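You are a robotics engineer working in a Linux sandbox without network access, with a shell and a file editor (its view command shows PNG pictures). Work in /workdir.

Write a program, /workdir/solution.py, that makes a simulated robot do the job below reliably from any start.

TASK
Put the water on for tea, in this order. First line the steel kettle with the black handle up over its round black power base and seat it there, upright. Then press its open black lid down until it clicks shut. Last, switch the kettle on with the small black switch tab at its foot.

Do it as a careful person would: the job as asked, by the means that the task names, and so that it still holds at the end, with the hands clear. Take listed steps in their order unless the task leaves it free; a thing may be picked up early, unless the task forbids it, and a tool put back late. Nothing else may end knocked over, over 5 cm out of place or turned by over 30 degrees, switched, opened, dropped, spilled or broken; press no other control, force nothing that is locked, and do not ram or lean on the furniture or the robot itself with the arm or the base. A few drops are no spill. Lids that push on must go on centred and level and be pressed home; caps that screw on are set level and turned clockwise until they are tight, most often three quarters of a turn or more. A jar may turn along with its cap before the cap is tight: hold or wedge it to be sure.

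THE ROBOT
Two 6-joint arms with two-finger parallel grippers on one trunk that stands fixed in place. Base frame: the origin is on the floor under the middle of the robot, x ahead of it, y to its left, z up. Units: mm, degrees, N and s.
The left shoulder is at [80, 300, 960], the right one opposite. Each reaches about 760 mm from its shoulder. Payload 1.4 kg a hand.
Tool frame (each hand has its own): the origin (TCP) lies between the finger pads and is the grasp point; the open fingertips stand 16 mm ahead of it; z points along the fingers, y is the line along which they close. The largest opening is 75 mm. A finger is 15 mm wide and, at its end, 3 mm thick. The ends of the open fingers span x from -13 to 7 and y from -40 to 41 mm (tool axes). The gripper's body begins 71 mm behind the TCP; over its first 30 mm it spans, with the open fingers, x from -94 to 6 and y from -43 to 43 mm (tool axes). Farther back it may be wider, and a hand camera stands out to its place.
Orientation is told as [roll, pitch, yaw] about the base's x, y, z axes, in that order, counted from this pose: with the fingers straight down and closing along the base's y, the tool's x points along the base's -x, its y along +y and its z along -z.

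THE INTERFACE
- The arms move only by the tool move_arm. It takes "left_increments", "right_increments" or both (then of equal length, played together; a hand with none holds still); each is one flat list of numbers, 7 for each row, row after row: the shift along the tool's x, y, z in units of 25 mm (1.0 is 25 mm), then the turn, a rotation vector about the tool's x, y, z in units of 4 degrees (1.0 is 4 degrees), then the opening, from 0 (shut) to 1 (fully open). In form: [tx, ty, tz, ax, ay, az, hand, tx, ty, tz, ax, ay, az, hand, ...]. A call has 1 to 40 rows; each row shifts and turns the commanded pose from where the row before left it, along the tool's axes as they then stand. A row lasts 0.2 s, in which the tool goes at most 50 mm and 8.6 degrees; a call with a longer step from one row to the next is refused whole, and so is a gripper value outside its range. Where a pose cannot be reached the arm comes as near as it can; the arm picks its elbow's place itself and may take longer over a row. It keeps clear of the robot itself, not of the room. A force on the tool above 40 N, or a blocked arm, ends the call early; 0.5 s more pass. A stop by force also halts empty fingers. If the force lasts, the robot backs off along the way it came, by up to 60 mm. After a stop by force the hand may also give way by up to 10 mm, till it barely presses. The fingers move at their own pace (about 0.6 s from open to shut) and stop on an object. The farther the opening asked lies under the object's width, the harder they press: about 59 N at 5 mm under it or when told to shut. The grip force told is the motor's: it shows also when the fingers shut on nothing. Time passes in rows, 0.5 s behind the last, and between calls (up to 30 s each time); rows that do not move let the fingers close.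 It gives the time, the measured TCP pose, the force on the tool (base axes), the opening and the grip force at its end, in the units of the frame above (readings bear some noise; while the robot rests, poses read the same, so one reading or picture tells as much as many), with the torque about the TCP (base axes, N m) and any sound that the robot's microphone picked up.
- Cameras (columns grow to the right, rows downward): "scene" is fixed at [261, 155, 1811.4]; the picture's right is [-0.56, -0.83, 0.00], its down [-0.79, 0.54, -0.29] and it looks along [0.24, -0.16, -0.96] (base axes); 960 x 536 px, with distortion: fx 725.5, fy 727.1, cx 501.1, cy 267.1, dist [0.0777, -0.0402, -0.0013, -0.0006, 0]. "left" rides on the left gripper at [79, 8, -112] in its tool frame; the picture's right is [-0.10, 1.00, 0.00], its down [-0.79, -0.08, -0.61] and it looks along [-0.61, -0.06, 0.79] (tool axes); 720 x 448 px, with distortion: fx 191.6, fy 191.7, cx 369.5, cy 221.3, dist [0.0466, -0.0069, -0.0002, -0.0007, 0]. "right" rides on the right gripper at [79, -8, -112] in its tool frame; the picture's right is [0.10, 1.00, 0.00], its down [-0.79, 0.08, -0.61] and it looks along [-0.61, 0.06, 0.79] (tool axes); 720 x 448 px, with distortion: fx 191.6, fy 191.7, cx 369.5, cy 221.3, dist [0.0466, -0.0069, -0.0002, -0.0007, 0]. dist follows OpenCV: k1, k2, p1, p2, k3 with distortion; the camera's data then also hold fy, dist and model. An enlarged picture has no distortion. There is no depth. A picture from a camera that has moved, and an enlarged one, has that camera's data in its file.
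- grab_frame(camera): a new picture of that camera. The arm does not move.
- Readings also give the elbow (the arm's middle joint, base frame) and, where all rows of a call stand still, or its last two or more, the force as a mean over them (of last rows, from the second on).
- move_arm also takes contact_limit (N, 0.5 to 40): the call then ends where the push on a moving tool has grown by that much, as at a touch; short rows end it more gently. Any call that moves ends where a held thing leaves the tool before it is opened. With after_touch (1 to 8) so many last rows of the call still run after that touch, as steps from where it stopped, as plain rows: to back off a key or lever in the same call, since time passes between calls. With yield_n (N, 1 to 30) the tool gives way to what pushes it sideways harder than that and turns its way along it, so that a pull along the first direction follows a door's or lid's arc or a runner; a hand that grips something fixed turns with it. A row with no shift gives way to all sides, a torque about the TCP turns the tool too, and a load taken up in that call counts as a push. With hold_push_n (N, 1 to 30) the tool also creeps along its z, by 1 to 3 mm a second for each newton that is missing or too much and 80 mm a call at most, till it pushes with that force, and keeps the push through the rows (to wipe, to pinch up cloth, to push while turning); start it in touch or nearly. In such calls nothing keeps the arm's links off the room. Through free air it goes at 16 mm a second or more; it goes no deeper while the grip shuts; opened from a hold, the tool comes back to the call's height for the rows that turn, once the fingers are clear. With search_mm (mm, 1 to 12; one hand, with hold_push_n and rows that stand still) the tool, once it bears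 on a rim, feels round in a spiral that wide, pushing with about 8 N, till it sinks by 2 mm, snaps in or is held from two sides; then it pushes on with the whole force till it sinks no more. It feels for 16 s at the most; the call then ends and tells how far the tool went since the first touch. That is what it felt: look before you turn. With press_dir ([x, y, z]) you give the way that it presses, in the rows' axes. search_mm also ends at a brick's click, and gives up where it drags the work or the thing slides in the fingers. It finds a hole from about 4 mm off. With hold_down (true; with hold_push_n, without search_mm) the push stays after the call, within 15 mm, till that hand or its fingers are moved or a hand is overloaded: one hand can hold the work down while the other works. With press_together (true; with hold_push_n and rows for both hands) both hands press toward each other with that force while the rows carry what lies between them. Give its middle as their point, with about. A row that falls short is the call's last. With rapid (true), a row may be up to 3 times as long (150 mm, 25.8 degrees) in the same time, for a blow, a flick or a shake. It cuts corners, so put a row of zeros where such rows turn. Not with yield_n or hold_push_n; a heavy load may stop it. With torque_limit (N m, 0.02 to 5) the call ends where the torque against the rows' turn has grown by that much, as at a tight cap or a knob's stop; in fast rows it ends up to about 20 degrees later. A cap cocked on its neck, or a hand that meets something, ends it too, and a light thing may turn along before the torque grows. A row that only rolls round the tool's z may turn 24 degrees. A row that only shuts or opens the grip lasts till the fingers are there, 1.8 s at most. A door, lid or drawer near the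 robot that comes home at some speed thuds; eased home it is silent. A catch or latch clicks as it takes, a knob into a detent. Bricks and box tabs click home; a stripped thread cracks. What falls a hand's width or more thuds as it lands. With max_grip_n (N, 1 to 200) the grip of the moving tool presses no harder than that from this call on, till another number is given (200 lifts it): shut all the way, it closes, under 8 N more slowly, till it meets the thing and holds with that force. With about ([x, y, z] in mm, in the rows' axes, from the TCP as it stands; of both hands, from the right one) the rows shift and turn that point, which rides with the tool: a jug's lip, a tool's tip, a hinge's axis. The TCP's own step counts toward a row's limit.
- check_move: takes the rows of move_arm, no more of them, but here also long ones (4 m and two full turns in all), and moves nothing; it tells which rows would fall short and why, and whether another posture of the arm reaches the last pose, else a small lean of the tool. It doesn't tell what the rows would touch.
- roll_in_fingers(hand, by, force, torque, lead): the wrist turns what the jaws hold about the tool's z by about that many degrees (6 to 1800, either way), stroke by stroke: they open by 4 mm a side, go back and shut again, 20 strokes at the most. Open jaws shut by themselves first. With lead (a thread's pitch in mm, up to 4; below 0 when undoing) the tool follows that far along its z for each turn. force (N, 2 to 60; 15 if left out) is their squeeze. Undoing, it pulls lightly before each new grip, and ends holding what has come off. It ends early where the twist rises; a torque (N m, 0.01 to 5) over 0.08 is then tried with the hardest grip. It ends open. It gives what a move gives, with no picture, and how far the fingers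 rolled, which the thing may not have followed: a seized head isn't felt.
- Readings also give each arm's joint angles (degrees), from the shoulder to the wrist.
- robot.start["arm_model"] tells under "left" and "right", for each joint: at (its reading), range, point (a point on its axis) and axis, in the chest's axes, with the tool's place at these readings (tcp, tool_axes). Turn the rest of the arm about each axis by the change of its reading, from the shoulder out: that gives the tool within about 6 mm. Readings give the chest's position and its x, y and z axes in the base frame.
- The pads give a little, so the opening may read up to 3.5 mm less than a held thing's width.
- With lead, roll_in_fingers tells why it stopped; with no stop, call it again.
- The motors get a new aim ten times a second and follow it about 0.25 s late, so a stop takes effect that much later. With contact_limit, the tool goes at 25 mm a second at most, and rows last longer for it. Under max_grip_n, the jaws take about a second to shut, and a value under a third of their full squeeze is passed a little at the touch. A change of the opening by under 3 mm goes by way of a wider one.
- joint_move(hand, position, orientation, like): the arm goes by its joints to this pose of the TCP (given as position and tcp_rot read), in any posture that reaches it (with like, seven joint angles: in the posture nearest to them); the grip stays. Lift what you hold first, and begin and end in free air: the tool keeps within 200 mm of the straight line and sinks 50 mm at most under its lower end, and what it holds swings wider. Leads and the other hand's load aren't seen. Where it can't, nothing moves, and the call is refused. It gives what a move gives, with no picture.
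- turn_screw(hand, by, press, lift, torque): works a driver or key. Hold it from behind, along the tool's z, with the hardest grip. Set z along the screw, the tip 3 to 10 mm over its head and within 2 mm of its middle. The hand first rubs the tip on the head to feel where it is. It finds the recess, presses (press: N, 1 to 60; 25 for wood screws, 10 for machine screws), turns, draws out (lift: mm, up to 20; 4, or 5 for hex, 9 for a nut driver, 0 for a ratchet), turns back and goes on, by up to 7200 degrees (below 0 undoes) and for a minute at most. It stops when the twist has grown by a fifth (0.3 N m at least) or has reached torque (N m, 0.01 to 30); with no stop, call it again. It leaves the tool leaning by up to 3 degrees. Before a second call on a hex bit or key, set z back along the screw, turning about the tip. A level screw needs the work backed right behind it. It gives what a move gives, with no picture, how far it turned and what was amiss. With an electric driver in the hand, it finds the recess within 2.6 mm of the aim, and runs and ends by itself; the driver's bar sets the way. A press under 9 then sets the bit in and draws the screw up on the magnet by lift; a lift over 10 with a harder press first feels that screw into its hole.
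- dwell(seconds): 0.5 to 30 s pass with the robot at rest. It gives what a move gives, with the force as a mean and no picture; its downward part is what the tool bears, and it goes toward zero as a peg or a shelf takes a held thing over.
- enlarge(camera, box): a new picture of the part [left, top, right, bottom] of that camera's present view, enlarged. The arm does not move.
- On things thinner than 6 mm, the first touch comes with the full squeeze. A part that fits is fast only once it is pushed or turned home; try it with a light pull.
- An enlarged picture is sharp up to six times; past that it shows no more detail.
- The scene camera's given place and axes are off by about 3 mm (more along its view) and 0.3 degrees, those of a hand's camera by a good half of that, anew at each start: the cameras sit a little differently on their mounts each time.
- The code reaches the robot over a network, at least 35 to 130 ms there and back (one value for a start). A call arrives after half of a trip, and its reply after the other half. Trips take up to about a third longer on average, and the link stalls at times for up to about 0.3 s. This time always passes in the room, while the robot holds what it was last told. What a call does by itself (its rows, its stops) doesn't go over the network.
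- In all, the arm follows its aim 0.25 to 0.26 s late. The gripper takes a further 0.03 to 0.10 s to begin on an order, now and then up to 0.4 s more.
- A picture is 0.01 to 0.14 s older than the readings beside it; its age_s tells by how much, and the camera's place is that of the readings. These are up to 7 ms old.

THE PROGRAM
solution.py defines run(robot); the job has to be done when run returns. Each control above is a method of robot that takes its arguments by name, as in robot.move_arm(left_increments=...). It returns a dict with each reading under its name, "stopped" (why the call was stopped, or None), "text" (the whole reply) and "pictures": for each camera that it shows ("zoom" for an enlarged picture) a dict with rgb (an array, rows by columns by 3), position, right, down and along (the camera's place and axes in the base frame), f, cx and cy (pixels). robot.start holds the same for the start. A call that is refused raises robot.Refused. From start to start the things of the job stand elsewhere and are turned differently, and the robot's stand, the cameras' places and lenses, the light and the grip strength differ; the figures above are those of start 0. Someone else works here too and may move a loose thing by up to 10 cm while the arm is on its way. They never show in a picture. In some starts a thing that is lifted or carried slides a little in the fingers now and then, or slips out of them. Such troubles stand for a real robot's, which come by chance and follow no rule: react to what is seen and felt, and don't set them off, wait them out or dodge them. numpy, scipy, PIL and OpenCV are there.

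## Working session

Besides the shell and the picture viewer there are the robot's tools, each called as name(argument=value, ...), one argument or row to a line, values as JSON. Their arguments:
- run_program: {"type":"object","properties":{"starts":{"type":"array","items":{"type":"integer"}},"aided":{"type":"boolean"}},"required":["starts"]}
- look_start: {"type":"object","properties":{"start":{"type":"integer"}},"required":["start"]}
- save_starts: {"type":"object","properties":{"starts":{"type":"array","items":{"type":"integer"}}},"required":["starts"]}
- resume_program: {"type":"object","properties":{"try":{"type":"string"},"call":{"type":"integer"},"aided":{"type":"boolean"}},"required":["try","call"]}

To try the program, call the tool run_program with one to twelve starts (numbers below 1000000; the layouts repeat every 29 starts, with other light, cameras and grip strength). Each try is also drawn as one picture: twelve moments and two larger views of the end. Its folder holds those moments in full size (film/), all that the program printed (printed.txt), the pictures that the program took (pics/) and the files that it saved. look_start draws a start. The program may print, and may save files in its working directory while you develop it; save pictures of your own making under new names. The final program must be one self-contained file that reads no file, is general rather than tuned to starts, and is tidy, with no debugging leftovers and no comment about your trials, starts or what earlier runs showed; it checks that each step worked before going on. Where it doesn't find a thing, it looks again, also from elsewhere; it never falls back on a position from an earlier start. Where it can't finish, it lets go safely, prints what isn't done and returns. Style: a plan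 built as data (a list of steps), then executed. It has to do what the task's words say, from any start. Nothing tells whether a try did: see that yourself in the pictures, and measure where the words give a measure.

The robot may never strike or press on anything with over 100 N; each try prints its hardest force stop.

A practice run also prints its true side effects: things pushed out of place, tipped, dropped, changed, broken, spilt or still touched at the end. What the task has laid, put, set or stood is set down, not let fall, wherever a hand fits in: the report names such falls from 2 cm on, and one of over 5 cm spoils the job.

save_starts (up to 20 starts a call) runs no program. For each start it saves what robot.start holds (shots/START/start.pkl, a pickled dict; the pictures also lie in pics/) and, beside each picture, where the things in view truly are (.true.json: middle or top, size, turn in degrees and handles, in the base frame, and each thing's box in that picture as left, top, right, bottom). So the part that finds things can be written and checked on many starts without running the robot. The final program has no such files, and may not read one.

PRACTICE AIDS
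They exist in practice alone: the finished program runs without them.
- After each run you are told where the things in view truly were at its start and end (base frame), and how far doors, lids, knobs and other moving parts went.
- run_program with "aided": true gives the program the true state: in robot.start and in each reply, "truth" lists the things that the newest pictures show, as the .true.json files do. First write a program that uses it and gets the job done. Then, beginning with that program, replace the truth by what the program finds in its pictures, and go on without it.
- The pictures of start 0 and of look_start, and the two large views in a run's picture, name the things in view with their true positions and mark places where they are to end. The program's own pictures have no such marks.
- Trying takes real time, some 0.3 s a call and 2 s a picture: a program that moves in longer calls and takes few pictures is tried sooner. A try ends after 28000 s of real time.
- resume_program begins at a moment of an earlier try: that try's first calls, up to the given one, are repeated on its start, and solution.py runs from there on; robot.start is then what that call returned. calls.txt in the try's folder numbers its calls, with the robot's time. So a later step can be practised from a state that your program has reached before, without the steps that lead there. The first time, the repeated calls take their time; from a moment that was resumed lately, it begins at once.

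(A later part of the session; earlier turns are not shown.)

```bash
cd /workdir; sed -n 1,420p dev/prog.py
```

```text
"""Put the water on: seat the kettle on its base, press its lid shut, switch it on.

Lengths are in mm, angles in degrees, forces in N; poses are 4 x 4 matrices. Kettle and base
are found by fitting their outlines to the pictures. The left arm does all the work, guided
by its own camera wherever it is close to something.
"""
from collections import namedtuple
from contextlib import suppress
from functools import partial

import cv2
import numpy as np
from scipy.interpolate import splev, splprep
from scipy.spatial.distance import cdist
from scipy.spatial.transform import Rotation

X, Y, Z = np.eye(3)
FINGERS_DOWN = np.diag([-1., 1, -1])
FAST, SLOW, GENTLE = 150., 60., 25.


class Trouble(Exception):
    """Something did not go as the step needs it."""


class Stopped(Trouble):
    """The arm has met something that does not give way."""


# ---------------------------------------------------------------------------- geometry

def unit(v):
    return v / np.maximum(np.linalg.norm(v, axis=-1, keepdims=True), 1e-9)


def dot(a, b):
    return np.sum(a * b, -1)


def ring(angles):
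    a = np.radians(angles)
    return np.stack([np.cos(a), np.sin(a), 0 * a], -1)


def heading(v):
    return np.degrees(np.arctan2(v[1], v[0]))


def turn(vector):
    T = np.eye(4)
    T[:3, :3] = cv2.Rodrigues(np.radians(vector))[0]
    return T


def shift(vector):
    T = np.eye(4)
    T[:3, 3] = vector
    return T


def turn_about(point, vector):
    return shift(point) @ turn(vector) @ shift(-point)


def inverse(T):
    return np.linalg.inv(T)


def apply(T, points):
    return np.asarray(points, float) @ T[:3, :3].T + T[:3, 3]


def difference(A, B):
    """The shift and the turn that lead from pose A to pose B, in their common frame."""
    spin = Rotation.from_matrix(B[:3, :3] @ A[:3, :3].T).as_rotvec(degrees=True)
    return np.r_[B[:3, 3] - A[:3, 3], spin]


def moved(T, change):
    return shift(change[:3]) @ turn_about(T[:3, 3], change[3:]) @ T


def apart(A, B):
    """Distance and angle between two poses."""
    return np.linalg.norm(difference(A, B).reshape(2, 3), axis=1)


def path(A, B, step, angle):
    """Poses that lead from A to B in equal steps of at most that length and angle."""
    count = max(1, int(np.ceil(max(apart(A, B) / [step, angle]))))
    return [moved(A, difference(A, B) * (i + 1) / count) for i in range(count)]


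def upright(position, yaw=0.):
    return shift(position) @ turn(yaw * Z)


def tilt(T):
    return np.degrees(np.arccos(min(T[2, 2], 1.)))


def pointing(towards, dip, roll):
    """A tool that points towards a heading, so far under the level, rolled about itself."""
    return turn(towards * Z) @ turn((dip + 90.) * Y) @ turn(roll * Z)


# ---------------------------------------------------------------------------- shapes
# The kettle's frame lies under the middle of its foot, with x towards the handle.

COUNTER_HEIGHT = 760.
BASE_RADIUS, BASE_HEIGHT, SEAT_HEIGHT = 90.3, 23., 16.5
KETTLE_WEIGHT, KETTLE_MIDDLE = 11., np.array([5., 0, 80])
BODY_HEIGHTS, BODY_RADII = (22, 80, 135, 190), (78.3, 73.4, 67.4, 61.7)
BAND_HEIGHT, MOUTH_HEIGHT, MOUTH_RADIUS, SPOUT_LENGTH = 16.3, 195.7, 55.6, 20.
GAUGE_SIDES = (-112., -92.)
HANDLE_KNOTS = ((60, 178.6), (85, 180.7), (107.2, 177.8), (119.5, 160), (123.6, 120),
                (126, 80), (120.3, 54.6), (100, 42.7), (76, 36.2))
HANDLE_RADIUS, GRIP_POINT = 11.1, np.array([97., 0, 180])
HINGE, LID_OPEN, LID_MIDDLE, LID_RADIUS, LID_LENGTH = np.array([61.6, 0, 199]), 82., 62.4, 58.2, 105.
KNOB, KNOB_PROFILE = np.array([77., 0, 24]), ((5, -8), (5, -6), (11.5, 0), (11.5, 2))
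TAB = turn(-60. * Z) @ shift([112., 0, 26])
TAB_SIZE = np.array([28., 25, 5])
STEM_ROOT, STEM_WIDTH = np.array([-33., 0, -2]), 9.
FINGERTIP = 16 * Z


def body_radius(height):
    return np.interp(height, BODY_HEIGHTS, BODY_RADII)


def handle_line(count):
    """Points and tangents along the middle of the handle."""
    curve = splprep(np.transpose(HANDLE_KNOTS), s=0)[0]
    along = np.linspace(0, 1, count)
    (x, z), (dx, dz) = splev(along, curve), splev(along, curve, der=1)
    return np.stack([x, 0 * x, z], -1), unit(np.stack([dx, 0 * x, dz], -1))


HANDLE, HANDLE_TANGENTS = handle_line(40)


def lid_frame(angle):
    """At the hinge; x runs along the lid and z out of its top."""
    return shift(HINGE) @ turn(angle * Y) @ turn(180. * Z)


def lowest_edge(kettle):
    """The point of the foot's rim, in the kettle's frame, that is lowest at this pose."""
    return BODY_RADII[0] * unit(-kettle[2, :3] * [1, 1, 0])


def righted(kettle):
    """The kettle tipped upright about its lowest edge."""
    return turn_about(apply(kettle, lowest_edge(kettle)), tilt(kettle) * unit(np.cross(kettle[:3, 2], Z))) @ kettle


def box(low, high):
    return np.stack(np.meshgrid(*zip(low, high)), -1).reshape(-1, 3).astype(float)


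def rod(start, end, radius):
    return np.vstack([box(p - radius, p + radius) for p in (start, end)])


def kettle_parts(lid):
    """Convex parts of the kettle."""
    around = ring(np.arange(0, 360, 15))
    return [np.vstack([around * BODY_RADII[0], around * BODY_RADII[-1] + MOUTH_HEIGHT * Z]),
            apply(lid_frame(lid), around * LID_RADIUS + LID_MIDDLE * X),
            apply(TAB, box([-35, -13, -6], [14, 13, 0])),
            *(rod(a, b, HANDLE_RADIUS) for a, b in zip(HANDLE[::3], HANDLE[3::3]))]


def hand_parts(gap):
    """Convex parts of a hand in its tool frame."""
    finger = np.array([(4, 0, 17), (-9, 0, 17), (4, 3, 17), (-9, 3, 17), (8, 0, -52),
                       (8, 25, -44), (-60, 0, -45), (-60, 25, -44)]) + gap / 2 * Y
    slide = box([-94, -10, -66], [8, gap / 2 + 24, -46])
    return [finger, finger * [1, -1, 1], slide, slide * [1, -1, 1],
            box([-94, -44, -90], [8, 44, -58]), box([-80, -34, -130], [-10, 34, -80])]


CAMERA_STALK = rod(np.array([-10., 0, -120]), np.array([84., 0, -112]), 14)


STEEL, BLACK, GLOSSY, FLANK = range(4)


def edges(points, along, outward, surface, keep=True):
    """Rows of an outline: a point, the edge's direction, its outer side, the surface inside."""
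    rows = np.column_stack([*np.broadcast_arrays(points, along, outward), np.full(len(points), surface)])
    return rows[np.broadcast_to(keep, len(rows))]


def body_edges(eye):
    heights = np.linspace(26, 176, 16)
    radii, slope = body_radius(heights), -.1
    cosine = (radii + slope * (eye[2] - heights)) / np.hypot(*eye[:2])
    rows = []
    for side in (1, -1):
        out = ring(heading(eye) + side * np.degrees(np.arccos(np.clip(cosine, -1, 1))))
        plain = (abs(cosine) < .85) & ((heights < 150) | (out[:, 0] > -.8))
        rows.append(edges(out * radii[:, None] + np.outer(heights, Z), Z + slope * out, out, FLANK, plain))

    angles = np.arange(2.5, 360, 5)
    out = ring(angles)
    band = out * BODY_RADII[0] + BAND_HEIGHT * Z
    sight = unit(eye - band)
    facing = dot(sight, out - slope * Z)
    rows.append(edges(band, ring(angles + 90), out * sight[:, 2:] - np.outer(facing, Z), STEEL, facing > .04))

    spout = SPOUT_LENGTH * np.exp(-((angles - 180) / 17.3) ** 2)
    mouth = out * (MOUTH_RADIUS + spout)[:, None] + MOUTH_HEIGHT * Z
    along = unit(np.roll(mouth, -1, 0) - np.roll(mouth, 1, 0))
    rows.append(edges(mouth, along, np.cross(along, Z), BLACK, unit(eye - MOUTH_HEIGHT * Z)[2] > .6))

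    heights = np.linspace(40, 130, 8)
    for angle, side in zip(GAUGE_SIDES, (-90, 90)):
        out = ring(angle)
        gauge = np.outer(body_radius(heights), out) + np.outer(heights, Z)
        facing = dot(unit(eye - gauge), out - slope * Z)
        rows.append(edges(gauge, Z + slope * out, ring(angle + side), BLACK, facing > .25))
    return np.vstack(rows)


def handle_and_tab_edges(eye):
    sight = unit(eye - HANDLE)
    across = unit(np.cross(HANDLE_TANGENTS, sight))
    rows = []
    for out in (across, -across):
        points = HANDLE + HANDLE_RADIUS * out
        free = np.hypot(points[:, 0], points[:, 1]) > body_radius(points[:, 2]) + 4
        rows.append(edges(points, HANDLE_TANGENTS, out, BLACK, free & (abs(dot(HANDLE_TANGENTS, sight)) < .96)))
    for out, along in ((X, Y), (Y, X), (-Y, X)):
        points = (out + np.outer(np.linspace(-.65, .65, 4), along)) * TAB_SIZE / 2
        if dot(apply(inverse(TAB), eye) - points[0], out) > 0:
            points -= TAB_SIZE * Z
        rows.append(edges(apply(TAB, points), TAB[:3, :3] @ along, TAB[:3, :3] @ out, BLACK))
    for out in (Y, -Y):
        points = STEM_ROOT + out * STEM_WIDTH / 2 + np.outer([2, 4, 6, 8], X)
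        rows.append(edges(apply(TAB, points), TAB[:3, 0], TAB[:3, :3] @ out, BLACK, unit(eye) @ TAB[:3, 0] > .7))
    return np.vstack(rows)


def knob_edges(eye):
    """The sides of the knob's stem and head, where these stand out over the lid."""
    sight = unit(eye - KNOB)
    out = np.outer([1, 1, 1, 1, -1, -1, -1, -1], unit(np.cross(sight, Z)))
    radii, heights = np.tile(KNOB_PROFILE, (2, 1)).T
    shown = (sight[2] > -(KNOB[2] + heights) / LID_RADIUS) & (sight[2] < .3)
    return edges(KNOB + out * radii[:, None] + np.outer(heights, Z), Z, out, BLACK, shown)


def lid_edges(eye, angle):
    lid = lid_frame(angle)
    eye = apply(inverse(lid), eye)
    angles = np.arange(0, 360, 10)
    out = ring(angles)
    points = out * LID_RADIUS + LID_MIDDLE * X
    sight = unit(eye - points)
    points[:, 2] = np.where((dot(sight, out) > 0) == (eye[2] > 0), -1.6, 2.)
    plain = (abs(sight[:, 2]) > .4) | (angle == 0) & (sight[:, 2] > .1) & (dot(sight, out) > -.3)
    rim = edges(points, ring(angles + 90), out, BLACK, plain & (points[:, 0] > 6) & (points[:, 0] < LID_LENGTH - 3))
    points = np.outer(np.linspace(-24, 24, 6), Y) + [LID_LENGTH, 0, 2]
    front = edges(points, Y, X, BLACK, unit(eye - points)[:, 2] > .4)
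    rows = np.vstack([rim, front, knob_edges(eye)])
    return np.hstack([apply(lid, rows[:, :3]), rows[:, 3:6] @ lid[:3, :3].T, rows[:, 6:9] @ lid[:3, :3].T, rows[:, 9:]])


def behind_body(points, eye, lid):
    """Which of the points the kettle's body hides from the eye, or its lid if an angle is given."""
    ray = points[:, None] + unit(eye - points)[:, None] * np.arange(8, 260, 9)[:, None]
    hit = (np.hypot(ray[..., 0], ray[..., 1]) < body_radius(ray[..., 2]) - 1.5) & (abs(ray[..., 2] - 96.5) < 96.5)
    if lid is not None:
        ray = apply(inverse(lid_frame(lid)), ray)
        hit |= (np.hypot(ray[..., 0] - LID_MIDDLE, ray[..., 1]) < LID_RADIUS + 4) & (abs(ray[..., 2] - 3.5) < 12.5)
    return hit.any(1)


def behind_balls(points, eye, centres, radius, nearest):
    offsets = centres - points[:, None]
    depth = dot(offsets, unit(eye - points)[:, None])
    return ((depth > nearest) & (dot(offsets, offsets) - depth ** 2 < radius ** 2)).any(1)


def kettle_outline(eye, lid):
    """The edges that show from an eye given in the kettle's frame."""
    body, fittings, cover = body_edges(eye), handle_and_tab_edges(eye), lid_edges(eye, lid)
    balls = np.vstack([HANDLE, apply(TAB, np.outer([-28, -14, 0], X) - 4 * Z)])
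    return np.vstack([
        body[~behind_body(body[:, :3], eye, lid) & ~behind_balls(body[:, :3], eye, balls, 16, -5)],
        fittings[~behind_body(fittings[:, :3], eye, lid) & ~behind_balls(fittings[:, :3], eye, HANDLE, 10, 6)],
        cover[~behind_body(cover[:, :3], eye, None) & ~behind_balls(cover[:, :3], eye, balls, 16, -5)]])


def base_outline(eye):
    """The base's lower edge on the near side and its upper edge on the far side."""
    angles = np.arange(0, 360, 4)
    out = ring(angles)
    far = dot(eye - BASE_RADIUS * out, out) < 0
    return edges(BASE_RADIUS * out + np.outer(np.where(far, BASE_HEIGHT, 2.), Z), ring(angles + 90), out, GLOSSY)


# ---------------------------------------------------------------------------- pictures

class Fit(namedtuple('Fit', 'pose count share')):
    """A pose, how many points of the outline lie on edges there, and what share of those in view."""

    def merit(self):
        return self.count * self.share ** 2

    def shows(self, count, share):
        return self.count > count and self.share > share


class View:
    """A picture with its camera, and a mask of what hides things in it."""

    def __init__(self, picture):
        u, _, v = np.linalg.svd(np.transpose([picture['right'], picture['down'], picture['along']]))
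        self.axes, self.eye = u @ v, np.array(picture['position'], float)
        self.focal = np.array([picture['f'], picture.get('fy', picture['f'])])
        self.centre = np.array([picture['cx'], picture['cy']])
        self.distortion = picture.get('dist', np.zeros(5))
        self.rgb = np.asarray(picture['rgb'], np.float32)
        low, high = self.rgb.min(2), self.rgb.max(2)
        self.layers = cv2.GaussianBlur(np.dstack([low, high, 1.4 * high - low]), (0, 0), .8)
        self.darkness = .6 * np.median(high)
        self.free = np.zeros(low.shape, np.uint8)
        self.free[3:-3, 3:-3] = 1

    def pixels(self, points):
        p = (points - self.eye) @ self.axes
        depth = np.maximum(p[..., 2], 1.)
        x, y = p[..., 0] / depth, p[..., 1] / depth
        k1, k2, p1, p2, k3 = self.distortion
        r = np.minimum(x * x + y * y, 6.)
        gain = 1 + r * (k1 + r * (k2 + r * k3))
        bent = [x * gain + 2 * p1 * x * y + p2 * (r + 2 * x * x), y * gain + p1 * (r + 2 * y * y) + 2 * p2 * x * y]
        return np.stack(bent, -1) * self.focal + self.centre

    def scale(self, point):
        """Pixels to a mm at that point."""
        return self.focal[0] / max((point - self.eye) @ self.axes[:, 2], 50.)

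    def hide(self, parts, margin):
        """Masks convex parts, widened by a margin in mm."""
        for points in parts:
            hull = cv2.convexHull(np.clip(self.pixels(points), -3000, 3000).astype(np.int32))
            cv2.fillConvexPoly(self.free, hull, 0)
            cv2.polylines(self.free, [hull], True, 0, 1 + int(2 * margin * self.scale(points.mean(0))))

    @staticmethod
    def sample(layer, pixels):
        if not pixels.size:
            return np.zeros(pixels.shape[:2] + layer.shape[2:])
        return cv2.remap(layer, pixels.astype(np.float32), None, cv2.INTER_LINEAR)

    def shade(self, pixels, surface):
        """Steel is told by its paleness, black by its darkness, glossy black also by its lack of colour."""
        return np.choose(surface.astype(int), np.moveaxis(self.sample(self.layers, pixels), -1, 0), mode='wrap')

    @staticmethod
    def rise(inner, outer, surface):
        """The step in shade that a surface's edge should have; a steel flank in shadow may be the darker side."""
        step = outer - inner
        return np.choose(surface.astype(int), [-step, step, step, np.maximum(-step, .6 * step)])

    def scores(self, outline, pose, offsets, width):
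        """How well the outline's contrasts show, with the thing shifted by each of the offsets."""
        rows = outline(apply(inverse(pose), self.eye))
        points, surface = apply(pose, rows[:, :3]), rows[:, 9]
        across = unit(np.cross(rows[:, 3:6] @ pose[:3, :3].T, self.eye - points))
        across *= width * np.sign(dot(across, rows[:, 6:9] @ pose[:3, :3].T))[:, None]
        inner, outer = (self.pixels(p + offsets[:, None]) for p in (points - across, points + across))
        shown = self.sample(self.free, inner) * self.sample(self.free, outer)
        inner, outer = self.shade(inner, surface), self.shade(outer, surface)
        contrast = self.rise(inner, outer, surface) / (inner + outer + 30)
        return np.sum(np.clip(contrast, -.2, .35) * shown, 1) / max(len(rows), 1)

    def best_edges(self, pixels, normals, surface, reach):
        """For each point, the offset along its normal to the likeliest edge, and that edge's contrast."""
        steps = np.arange(-reach - 2, reach + 2.1, .5)
        profile = self.shade(pixels[:, None] + normals[:, None] * steps[:, None], surface[:, None])
        rise = self.rise(profile[:, :-6], profile[:, 6:], surface[:, None])
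        contrast, steps = rise / ((profile[:, 6:] + profile[:, :-6]) / 2 + 25), steps[3:-3]
        peak = (rise[:, 1:-1] >= rise[:, 2:]) & (rise[:, 1:-1] > rise[:, :-2])
        merit = peak * np.clip(contrast[:, 1:-1], 0, .6) * np.exp(-.5 * (steps[1:-1] / (.8 * reach)) ** 2)
        row, best = np.arange(len(pixels)), merit.argmax(1) + 1
        before, at, after = (rise[row, best + i] for i in (-1, 0, 1))
        offsets = steps[best] + .25 * np.clip((before - after) / np.minimum(before - 2 * at + after, -1e-6), -1, 1)
        shown = self.sample(self.free, (pixels + normals * offsets[:, None])[None])[0]
        return offsets, contrast[row, best] * (merit.max(1) > 0) * shown

    def fit(self, outline, pose, prior, spread, reaches=(10, 8, 6, 4, 3, 3)):
        """Draws the outline onto the picture's edges; spread tells how far to trust the prior pose."""
        trust = np.asarray(spread, float) ** -2
        for reach in reaches:
            rows = outline(apply(inverse(pose), self.eye))
            rows = rows[self.sample(self.free, self.pixels(apply(pose, rows[:, :3]))[None])[0] > 0]
            if len(rows) < 8:
                return Fit(pose, 0, 0.)
            points = apply(pose, rows[:, :3])
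            pixels = self.pixels(points)
            along, outward = (self.pixels(points + rows[:, i:i + 3] @ pose[:3, :3].T) - pixels for i in (3, 6))
            normals = unit(along[:, ::-1] * [1, -1])
            normals *= np.where(dot(normals, outward) < 0, -1, 1)[:, None]
            offsets, contrast = self.best_edges(pixels, normals, rows[:, 9], reach)

            motions = [X, Y, Z] + [np.cross(np.radians(axis), points - pose[:3, 3]) for axis in (X, Y, Z)]
            slopes = np.stack([dot(self.pixels(points + .1 * m) - pixels, normals) / .1 for m in motions], 1)
            worth = np.clip((contrast - .08) / .3, 0, 1) / max(reach / 3, 1) ** 2
            change = np.zeros(6)
            for width in np.maximum(reach / np.array([1, 2, 4, 4]), .8):
                weights = worth / (1 + ((offsets - slopes @ change) / width) ** 2) ** 2
                change = np.linalg.solve(slopes.T @ (slopes * weights[:, None]) + np.diag(trust),
                                         slopes.T @ (weights * offsets) + trust * difference(pose, prior))
            pose = moved(pose, change)
        matched = (contrast > .12) & (abs(offsets - slopes @ change) < 1.5)
        lightest = self.sample(self.layers[..., 1], pixels[:, None] + normals[:, None] * np.c_[-2:3]).max(1)
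```

```bash
cd /workdir; sed -n 420,860p dev/prog.py
```

```text
        lightest = self.sample(self.layers[..., 1], pixels[:, None] + normals[:, None] * np.c_[-2:3]).max(1)
        black_on_black = (rows[:, 9] == BLACK) & (lightest < self.darkness) & ~matched
        return Fit(pose, int(matched.sum()), matched.sum() / max(np.sum(~black_on_black), 1))

    def search(self, outline, poses, offsets, width, spread, tries):
        """Fits the outline from the first pose, and from the most promising of all poses and offsets."""
        starts = []
        for pose in poses:
            scores = self.scores(outline, pose, offsets, width)
            starts.append((scores.max(), shift(offsets[scores.argmax()]) @ pose))
        starts.sort(key=lambda start: -start[0])
        fits = [self.fit(outline, pose, pose, spread) for _, pose in [(0, poses[0])] + starts[:tries]]
        return max(fits, key=Fit.merit)


def lattice(extent, step):
    """Offsets that fill a box of these half sizes."""
    axes = [step * np.arange(-(e // step), e // step + 1) for e in extent]
    return np.stack(np.meshgrid(*axes), -1).reshape(-1, 3).astype(float)


# ---------------------------------------------------------------------------- the arms

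class Linkage:
    """The kinematics of one arm."""

    def __init__(self, start, hand):
        model, chest = start['arm_model'][hand], shift(start['chest position'])
        chest[:3, :3] = np.transpose(start['chest axes'])
        self.used = np.ptp(model['range'], axis=1) > 0
        self.rest, limits, points, axes = (np.array(model[k])[self.used] for k in ('at', 'range', 'point', 'axis'))
        self.low, self.high = limits.T
        self.points, self.axes = apply(chest, points), unit(axes @ chest[:3, :3].T)
        self.tool = chest @ shift(model['tcp'])
        self.tool[:3, :3] = Rotation.from_matrix(chest[:3, :3] @ np.transpose(model['tool_axes'])).as_matrix()

    def chain(self, joints):
        """The tool's pose, and a point and the direction of each joint's axis."""
        T, points, axes = np.eye(4), [], []
        for point, axis, angle in zip(self.points, self.axes, joints - self.rest):
            points.append(apply(T, point))
            axes.append(T[:3, :3] @ axis)
            T = T @ turn_about(point, axis * angle)
        return T @ self.tool, np.array(points), np.array(axes)

    def solve(self, pose, joints):
        """The joint angles that come nearest to a pose from the given ones, and what they miss it by."""
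        lever = 200.
        for _ in range(60):
            tool, points, axes = self.chain(joints)
            miss = difference(tool, pose) * np.repeat([1, np.radians(lever)], 3)
            if np.linalg.norm(miss) < .05:
                break
            slopes = np.vstack([np.cross(axes, tool[:3, 3] - points).T, lever * axes.T])
            step = np.degrees(np.linalg.solve(slopes.T @ slopes + 100 * np.eye(6), slopes.T @ miss))
            joints = np.clip(joints + step * min(1, 20 / abs(step).max()), self.low, self.high)
        return joints, np.linalg.norm(miss)

    def links(self, joints):
        """Convex parts around the arm from its shoulder to its wrist."""
        points = self.chain(joints)[1]
        return [rod(points[i], points[i + 1], radius) for i, radius in ((1, 50), (2, 42), (3, 36), (4, 36))]


class Arm:
    """Drives an arm so that the sag and the friction of its soft joints are made up for."""

    STIFFNESS = np.radians([80e3, 80e3, 80e3, 10e3, 10e3, 10e3])
    FRICTION = np.array([.15, .62, .42, .3, .2, .25])
    LOAD_FRICTION = np.array([.08, .08, .08, .01, .01, .01])
    UNLOADED = (np.zeros(3), np.zeros(3))

    def __init__(self, robot, hand):
        self.robot, self.hand, self.linkage = robot, hand, Linkage(robot.start, hand)
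        self.clicks, self.opening, self.load, self.bias = 0, 1., self.UNLOADED, np.zeros(6)
        self.read(robot.start)
        self.command = self.pose

    def read(self, reply):
        self.gap = reply[self.hand + '_finger_gap']
        self.pose = shift(reply[self.hand + '_position'])
        self.pose[:3, :3] = Rotation.from_euler('xyz', reply[self.hand + '_tcp_rot'], True).as_matrix() @ FINGERS_DOWN
        angles = np.array(reply[self.hand + '_joint angles'])[self.linkage.used]
        self.joints = self.linkage.solve(self.pose, angles)[0]
        self.clicks += any(line.startswith('heard') and 'click' in line for line in reply['text'].splitlines())

    def parts(self, joints=None, tool=None):
        """Convex parts of arm and hand, as they stand or at other joint angles."""
        joints = self.joints if joints is None else joints
        tool = self.linkage.chain(joints)[0] if tool is None else tool
        return self.linkage.links(joints) + [apply(tool, part) for part in hand_parts(self.gap) + [CAMERA_STALK]]

    def sag(self, joints, load):
        """How far the command must lead each joint to bear a load: a force, and its point in the tool."""
        tool, points, axes = self.linkage.chain(joints)
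        return -np.cross(axes, apply(tool, load[1]) - points) @ load[0] / self.STIFFNESS

    def leeway(self, pose, load=UNLOADED):
        """The least room that any joint has left at this pose; below zero where it is out of reach."""
        joints, miss = min((self.linkage.solve(pose, seed) for seed in (self.joints, self.linkage.rest)),
                           key=lambda solution: round(solution[1]))
        both = np.array([joints, joints + self.sag(joints, load)])
        return min((both - self.linkage.low).min(), (self.linkage.high - both).min()) if miss < 1 else -miss

    def finish(self, reply):
        self.read(reply)
        if reply['stopped']:
            self.command = self.pose
            raise Stopped(reply['stopped'])

    def send_rows(self, rows, **options):
        for first in range(0, len(rows), 40):
            increments = [float(x) for row in rows[first:first + 40] for x in (*row, self.opening)]
            self.finish(self.robot.move_arm(**{self.hand + '_increments': increments}, **options))

    def send_line(self, command, speed):
        poses = [self.command] + path(self.command, command, min(speed * .2, 45), min(speed * .05, 8))
        steps = [difference(np.eye(4), inverse(a) @ b) for a, b in zip(poses, poses[1:])]
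        self.command = command
        self.send_rows([step / np.repeat([25, 4], 3) for step in steps])

    def send_joints(self, command, joints):
        like = np.zeros(len(self.linkage.used))
        like[self.linkage.used] = joints
        angles = Rotation.from_matrix(command[:3, :3] @ FINGERS_DOWN).as_euler('xyz', True)
        try:
            reply = self.robot.joint_move(hand=self.hand, position=command[:3, 3].tolist(),
                                          orientation=angles.tolist(), like=like.tolist())
        except self.robot.Refused:
            self.send_line(command, SLOW)
        else:
            self.command = command
            self.finish(reply)

    def drive(self, goal, speed=None, touching=False):
        """Goes to joint angles: in a straight line if a speed (mm/s) is given, else by the joints."""
        before, sag = self.joints, self.sag(goal, self.load)
        friction = self.FRICTION + self.LOAD_FRICTION * abs(sag)
        aim = goal + sag + self.bias + friction * np.clip((goal - before) / .3, -1, 1)
        aim = np.clip(aim, self.linkage.low + .5, self.linkage.high - .5)
        command = self.linkage.chain(aim)[0]
        if speed:
            self.send_line(command, speed)
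        else:
            self.send_joints(command, aim)
        if not touching:
            sliding = np.clip((self.joints - before) / .3, -1, 1)
            lag = aim - self.joints - self.sag(self.joints, self.load) - friction * sliding
            slack = friction * (1 - abs(sliding))
            self.bias = np.clip(self.bias + .5 * (np.clip(self.bias, lag - slack, lag + slack) - self.bias), -6, 6)

    def sweep(self, goal):
        """Goes a long way by the joints, in stages."""
        stages = int(abs(goal - self.joints).max() // 30) + 1
        for joints in np.linspace(self.joints, goal, stages + 1)[1:]:
            self.drive(joints)

    def go(self, pose, speed=None, touching=False):
        self.drive(self.linkage.solve(pose, self.joints)[0], speed, touching)

    def go_exactly(self, pose, speed):
        for _ in range(3):
            self.go(pose, speed)
            if (apart(self.pose, pose) < [1.5, .7]).all():
                break

    def relax(self):
        """Stops bearing or pressing anything."""
        self.load, self.bias = self.UNLOADED, np.zeros(6)
        with suppress(Stopped):
            self.go(self.pose, SLOW, touching=True)

    def set_opening(self, opening, squeeze=200):
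        self.opening = opening
        self.send_rows([np.zeros(6)] * 5, max_grip_n=squeeze)


# ---------------------------------------------------------------------------- the job

def handle_grasp(skew, roll, side=1):
    """Fingers above and below the handle's top bar, so that the kettle cannot swing in them.

    They come in skew to the bar, from one side or the other, which keeps them off the open lid.
    A roll about the bar leaves the wrist room to bear the weight, but makes the hold less firm.
    """
    return shift(GRIP_POINT) @ turn(-side * roll * X) @ pointing(180. - side * skew, 0, -side * 90.)


def fingertip(place, direction):
    return shift(place) @ direction @ shift(-FINGERTIP)


def knob_pinch(direction, lid):
    """Fingers on the lid's knob; they turn with the lid only as far as the knob cannot pivot in them."""
    turned = turn(lid * Y) @ direction @ turn(-lid * direction[1, 1] * Y)
    return fingertip(apply(lid_frame(lid), KNOB), turned) @ shift([2, 0, 11])


def way_to_knob(direction):
    pinch = knob_pinch(direction, 0)
    return shift(-170 * direction[:3, 2] * [1, 1, 0] + 10 * Z) @ pinch, pinch @ shift(-45 * Z), pinch


CARRYING_GRASPS = [handle_grasp(45, 15), handle_grasp(54, 10)]
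TURNING_GRASPS = CARRYING_GRASPS + [handle_grasp(45, 15, -1), handle_grasp(54, 10, -1), handle_grasp(42, 22)]
TURNS = (0, 25, -25, 40, -40, 55, -55)
LID_FINGERS = [pointing(towards, dip, -90.) for dip in (30, 24, 17) for towards in (165, 150)]
KNOB_FINGERS = [pointing(towards, dip, 0.) for sides in ((105, 120, 135, 220), (150, 210, 90))
                for dip in (32, 24, 16) for towards in sides]
LID_LIFTS = (82, 87, 77, 84, 90, 80)  # it stays up only if let go near its stop, and the hand is no gauge of that
TAB_FINGERS = [pointing(185, dip, 0.) for dip in (55, 48, 42)]
GRASP_OPENING, KNOB_OPENING, STAND_OFF, CARRY_HEIGHT = .75, .6, 95., 38.
HANDLE_FROM_ARM = 226.
SWINGS = [lattice([10, 30, 20], 10) - 10 * Y, lattice([12, 36, 48], 12) - 12 * Y]
WORK_AREA = lattice([220, 330, 0], 110) + [600, 50, 0]


class Job:
    """What is known of kettle and base, and the moves of which the plan is made."""

    def __init__(self, robot):
        self.robot, self.arm, self.idle_arm = robot, Arm(robot, 'left'), Arm(robot, 'right')
        self.counter, self.lid = COUNTER_HEIGHT, LID_OPEN
        self.kettle = self.base = None  # in the room, as the scene camera has them
        self.near = None  # the kettle as the hand's camera and the arm's readings have it
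        self.grasp, self.grip = CARRYING_GRASPS[0], None  # the hand in the kettle's frame, as meant and as it holds
        self.free_place = None  # where it last stood on the counter, clear of the base
        self.read_level = 0.  # how much higher the hand read than it was when it took hold
        self.close_by, self.lid_lifts = False, list(LID_LIFTS)

    # -- looking

    def hand_view(self):
        view = View(self.robot.grab_frame(camera=self.arm.hand)['pictures'][self.arm.hand])
        view.hide([apply(self.arm.pose, part) for part in hand_parts(self.arm.gap)], 1.5)
        return view

    def scene_view(self, around=None):
        """The scene camera's picture, whole or enlarged about some points, with the arms masked."""
        if around is None:
            view = View(self.robot.grab_frame(camera='scene')['pictures']['scene'])
        else:
            whole = View(self.robot.start['pictures']['scene'])
            pixels = np.clip(whole.pixels(around), 0, whole.free.shape[::-1])
            frame = [int(x) for x in (*pixels.min(0), *pixels.max(0))]
            view = View(self.robot.enlarge(camera='scene', box=frame)['pictures']['zoom'])
        held = self.grip is not None
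        view.hide(self.arm.parts(tool=self.kettle @ self.grip if held else None), 4 if held else 12)
        view.hide(self.idle_arm.parts(), 12)
        return view

    def find_kettle(self, view, poses, offsets, width, spread, tries):
        """The best fit of the kettle; the lid is taken to have moved where it fits clearly better so."""
        same, moved_lid = (partial(kettle_outline, lid=lid) for lid in (self.lid, LID_OPEN - self.lid))
        found = view.search(same, poses, offsets, width, spread, tries)
        if found.share > .8 and len(poses) == 1:
            other = view.fit(moved_lid, found.pose, found.pose, spread)
        else:
            other = view.search(moved_lid, [found.pose] + poses, offsets, width, spread, tries)
        rival = view.fit(same, other.pose, other.pose, spread, (3, 3))
        if other.share > .8 and other.merit() > 1.12 * max(found.merit(), rival.merit(), 29):
            self.lid, found = LID_OPEN - self.lid, other
        return found

    def spot_kettle(self, view, slack):
        """The standing kettle as it stood if it still shows so, or else turned or anywhere on the counter."""
        spread, yaws = [30, 30, 8 * slack, 3 * slack, 3 * slack, 15], range(0, 360, 12)
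        nearby, found = lattice([20, 20, 0], 5), Fit(None, 0, 0.)
        if self.kettle is not None:
            height = SEAT_HEIGHT if self.base is not None and self.gap_to_base() < BASE_RADIUS else 0.
            found = self.find_kettle(view, [self.standing(height)], nearby, 4 * slack, spread, 1)
            if found.shows(45, .92):
                return found.pose
        if not found.shows(45, .8):
            poses = [upright(place + self.counter * Z, yaw) for place in WORK_AREA for yaw in yaws]
            outline = partial(kettle_outline, lid=self.lid)
            found = view.search(outline, poses, lattice([50, 50, 0], 10), 6 * slack, spread, 8)
        poses = [found.pose] + [upright(found.pose[:3, 3], yaw) for yaw in yaws]
        found = self.find_kettle(view, poses, nearby, 4 * slack, spread, len(poses))
        return found.pose if found.shows(45, .65) else None

    def spot_base(self, view, places):
        """The base where it was if it still shows there, or else near one of the places."""
        view.hide([apply(self.kettle, part) for part in kettle_parts(self.lid)], 4)
        flat = [.1, .01, .01, .01]
        if self.base is not None:
            before = upright([*self.base[:2, 3], self.counter])
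            found = view.fit(base_outline, before, before, [2, 2, *flat], (5, 4, 3, 3))
            if found.shows(15, .5):
                return found.pose
        poses = [upright([x, y, self.counter]) for x, y, _ in places]
        found = view.search(base_outline, poses, lattice([56, 56, 0], 7), 6, [30, 30, *flat], 5)
        inside = view.pixels(apply(found.pose, ring(np.arange(0, 360, 20)) * 50 + SEAT_HEIGHT * Z))[None]
        light = view.sample(view.layers[..., 1], inside)[view.sample(view.free, inside) > 0]
        dark = len(light) > 3 and np.median(light) < view.darkness
        return found.pose if found.shows(24, .55) and dark else None

    def look_out(self, yaw):
        """Holds the hand high and near the shoulder, where it hides nothing and sees the counter."""
        place = self.arm.linkage.points[1] + 330 * ring(yaw) + 230 * Z
        self.swing(shift(place) @ pointing(yaw, 30, 0.), 100)

    def survey(self):
        """Finds kettle and base with the scene camera; failing that, from elsewhere and with the hand's."""
        kettle = base = None
        for yaw, camera in ((None, 'scene'), (-50, 'scene'), (10, 'scene'), (-25, 'hand'), (-50, 'hand')):
            if yaw is not None:
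                self.look_out(yaw)
            view = self.scene_view() if camera == 'scene' else self.hand_view()
            if kettle is None:
                kettle = self.spot_kettle(view, 1 if camera == 'scene' else 2)
                if kettle is not None and self.kettle is None:
                    self.counter = kettle[2, 3]
            if kettle is not None:
                self.kettle = kettle
                base = self.spot_base(view, WORK_AREA)
                if base is None and self.base is not None and self.gap_to_base() < BASE_RADIUS:
                    base = self.base
            if base is not None:
                self.base = base
                return
        raise Trouble('the kettle was not found' if kettle is None else 'the base was not found')

    def gauge_counter(self):
        """Takes the counter's height from the kettle where it first stands, seen enlarged as it will be later."""
        if self.free_place is None:
            self.look_over()
            self.counter = self.kettle[2, 3]
            self.survey()
            self.free_place = self.standing(0.)

    def look_close(self, doubt=10, turn_doubt=4):
        """Finds the kettle with the hand's camera, within about that many mm of where it is expected."""
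        view = self.hand_view()
        axes = (Y, self.grasp[:3, 1] * np.sign(self.grasp[1, 1]))
        swung = [self.near @ turn_about(GRIP_POINT, angle * axis) for angle in range(-42, 20, 6) for axis in axes]
        askew = [turn_about(view.eye, 5 * axis) @ self.near for axis in (X, Y, Z, -X, -Y, -Z)]
        fits = []
        for poses, extent in (([], doubt), (swung, 10), (askew, max(doubt, 35))):
            offsets = lattice([extent] * 3, 5)
            fits.append(self.find_kettle(view, [self.near] + poses, offsets, 4, np.repeat([20, turn_doubt], 3), 4))
            if fits[-1].shows(24, .8):
                break
        found = max(fits, key=lambda fit: fit.merit() * (1.3 if fit is fits[0] else 1))
        if found.merit() < 16 or found.share < .62:
            raise Trouble('the hand does not see the kettle where it was')
        self.near = found.pose
        return view

    def look_under(self, view):
        """Places the base relative to the kettle, from a hand's view in which the kettle was just found."""
        view.hide([apply(self.near, part) for part in kettle_parts(self.lid)], 2)
        to_hand = self.near @ inverse(self.kettle)
        expected = to_hand @ upright([*self.base[:2, 3], self.counter])
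        for extent, doubt, count, share in ((20, 20, 15, .55), (0, 2, 8, .7), (110, 20, 25, .7)):
            found = view.search(base_outline, [expected], lattice([extent, extent, 0], 4), 4,
                                [doubt, doubt, 3, 1, 1, .01], 1)
            if found.shows(count, share):
                self.base = inverse(to_hand) @ found.pose
                return True
        return False

    def look_over(self):
        """Finds the kettle with the scene camera, enlarged to take in the base as well."""
        view = self.scene_view(np.vstack([apply(self.kettle, box([-100, -120, 0], [140, 100, 300])),
                                          self.base[:3, 3] + box([-150, -150, 0], [150, 150, 0])]))
        found = self.find_kettle(view, [self.kettle], lattice([12, 12, 0], 4), 4, [15, 15, 8, 3, 3, 4], 1)
        for swings, extent in zip(SWINGS, (24, 40)):
            if found.share < .75 and self.grip is not None:
                poses = [self.kettle @ turn_about(GRIP_POINT, swing) for swing in swings]
                swung = self.find_kettle(view, poses, lattice([extent, extent, 0], 8), 6, [20, 20, 12, 8, 8, 8], 10)
                found = swung if swung.shows(50, .8) else found
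        if found.shows(35, .6):
            self.kettle = found.pose
        return view

    def sees_base(self, hand_view, scene_view):
        """Finds the base anew: with the hand's camera once the kettle is over it, or else from above."""
        if self.gap_to_base() < 50 and self.look_under(hand_view):
            return True
        base = self.spot_base(scene_view, self.base[:3, 3] + lattice([110, 110, 0], 110))
        self.base = self.base if base is None else base
        return base is not None

    def standing(self, height):
        """The kettle where it is, but upright and at that height over the counter."""
        return upright([*self.kettle[:2, 3], self.counter + height], heading(self.kettle[:3, 0]))

    def gap_to_base(self):
        return np.linalg.norm(self.kettle[:2, 3] - self.base[:2, 3])

    def stands_free(self):
        return self.gap_to_base() > BASE_RADIUS + BODY_RADII[0] - 3

    # -- moving the empty hand

    def make_room(self):
        """Turns the idle arm out to its side, away from the counter and from the working hand."""
        self.idle_arm.sweep(self.idle_arm.linkage.rest - [28, 0, 0, 0, 0, 0])

    def clearance(self, joints):
        """How far arm and hand stay from the kettle and the counter at these joint angles."""
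        points = np.vstack([(part[:, None] + part).reshape(-1, 3) / 2 for part in self.arm.parts(joints)[1:]])
        if self.kettle is None:
            return points[:, 2].min() - self.counter - HINGE[2] - LID_LENGTH
        local = apply(inverse(self.kettle), points)
        beside, above = np.hypot(local[:, 0], local[:, 1]) - BODY_RADII[0], local[:, 2] - HINGE[2] - KNOB[2]
        return min(np.hypot(np.maximum(beside, 0), np.maximum(above, 0)).min(),
                   cdist(local, np.vstack([HANDLE, TAB[:3, 3]])).min() - 15,
                   cdist(local, [apply(lid_frame(self.lid), LID_MIDDLE * X)]).min() - LID_RADIUS,
                   2 * (points[:, 2].min() - self.counter))

    def swing_over(self, pose, room):
        """Goes over to a pose with the shoulder raised till there is that much room; gives the joints there."""
        start, goal = self.arm.joints, self.arm.linkage.solve(pose, self.arm.joints)[0]
        for lift in range(0, 70, 8):
            rise = np.array([0, -lift, 0, 0, 0, 0])
            if all(self.clearance(start + rise + t * (goal - start)) > room for t in np.linspace(.1, .9, 12)):
                break
        if lift:
            self.arm.sweep(start + rise)
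        self.arm.sweep(goal + rise)
        return goal

    def swing(self, pose, room):
        self.arm.sweep(self.swing_over(pose, room))

    @staticmethod
    def choose(options, leeway, ample=12):
        """The first option that leaves the joints ample room, or else the roomiest."""
        rooms = []
        for option in options:
            rooms.append(leeway(option))
            if rooms[-1] >= ample:
                return option
        if max(rooms) < 0:
            raise Trouble('the kettle is out of reach')
        return options[int(np.argmax(rooms))]

    def close_in(self, target, tolerance, speed):
        """Brings the hand to a pose in the kettle's frame, by sight."""
```

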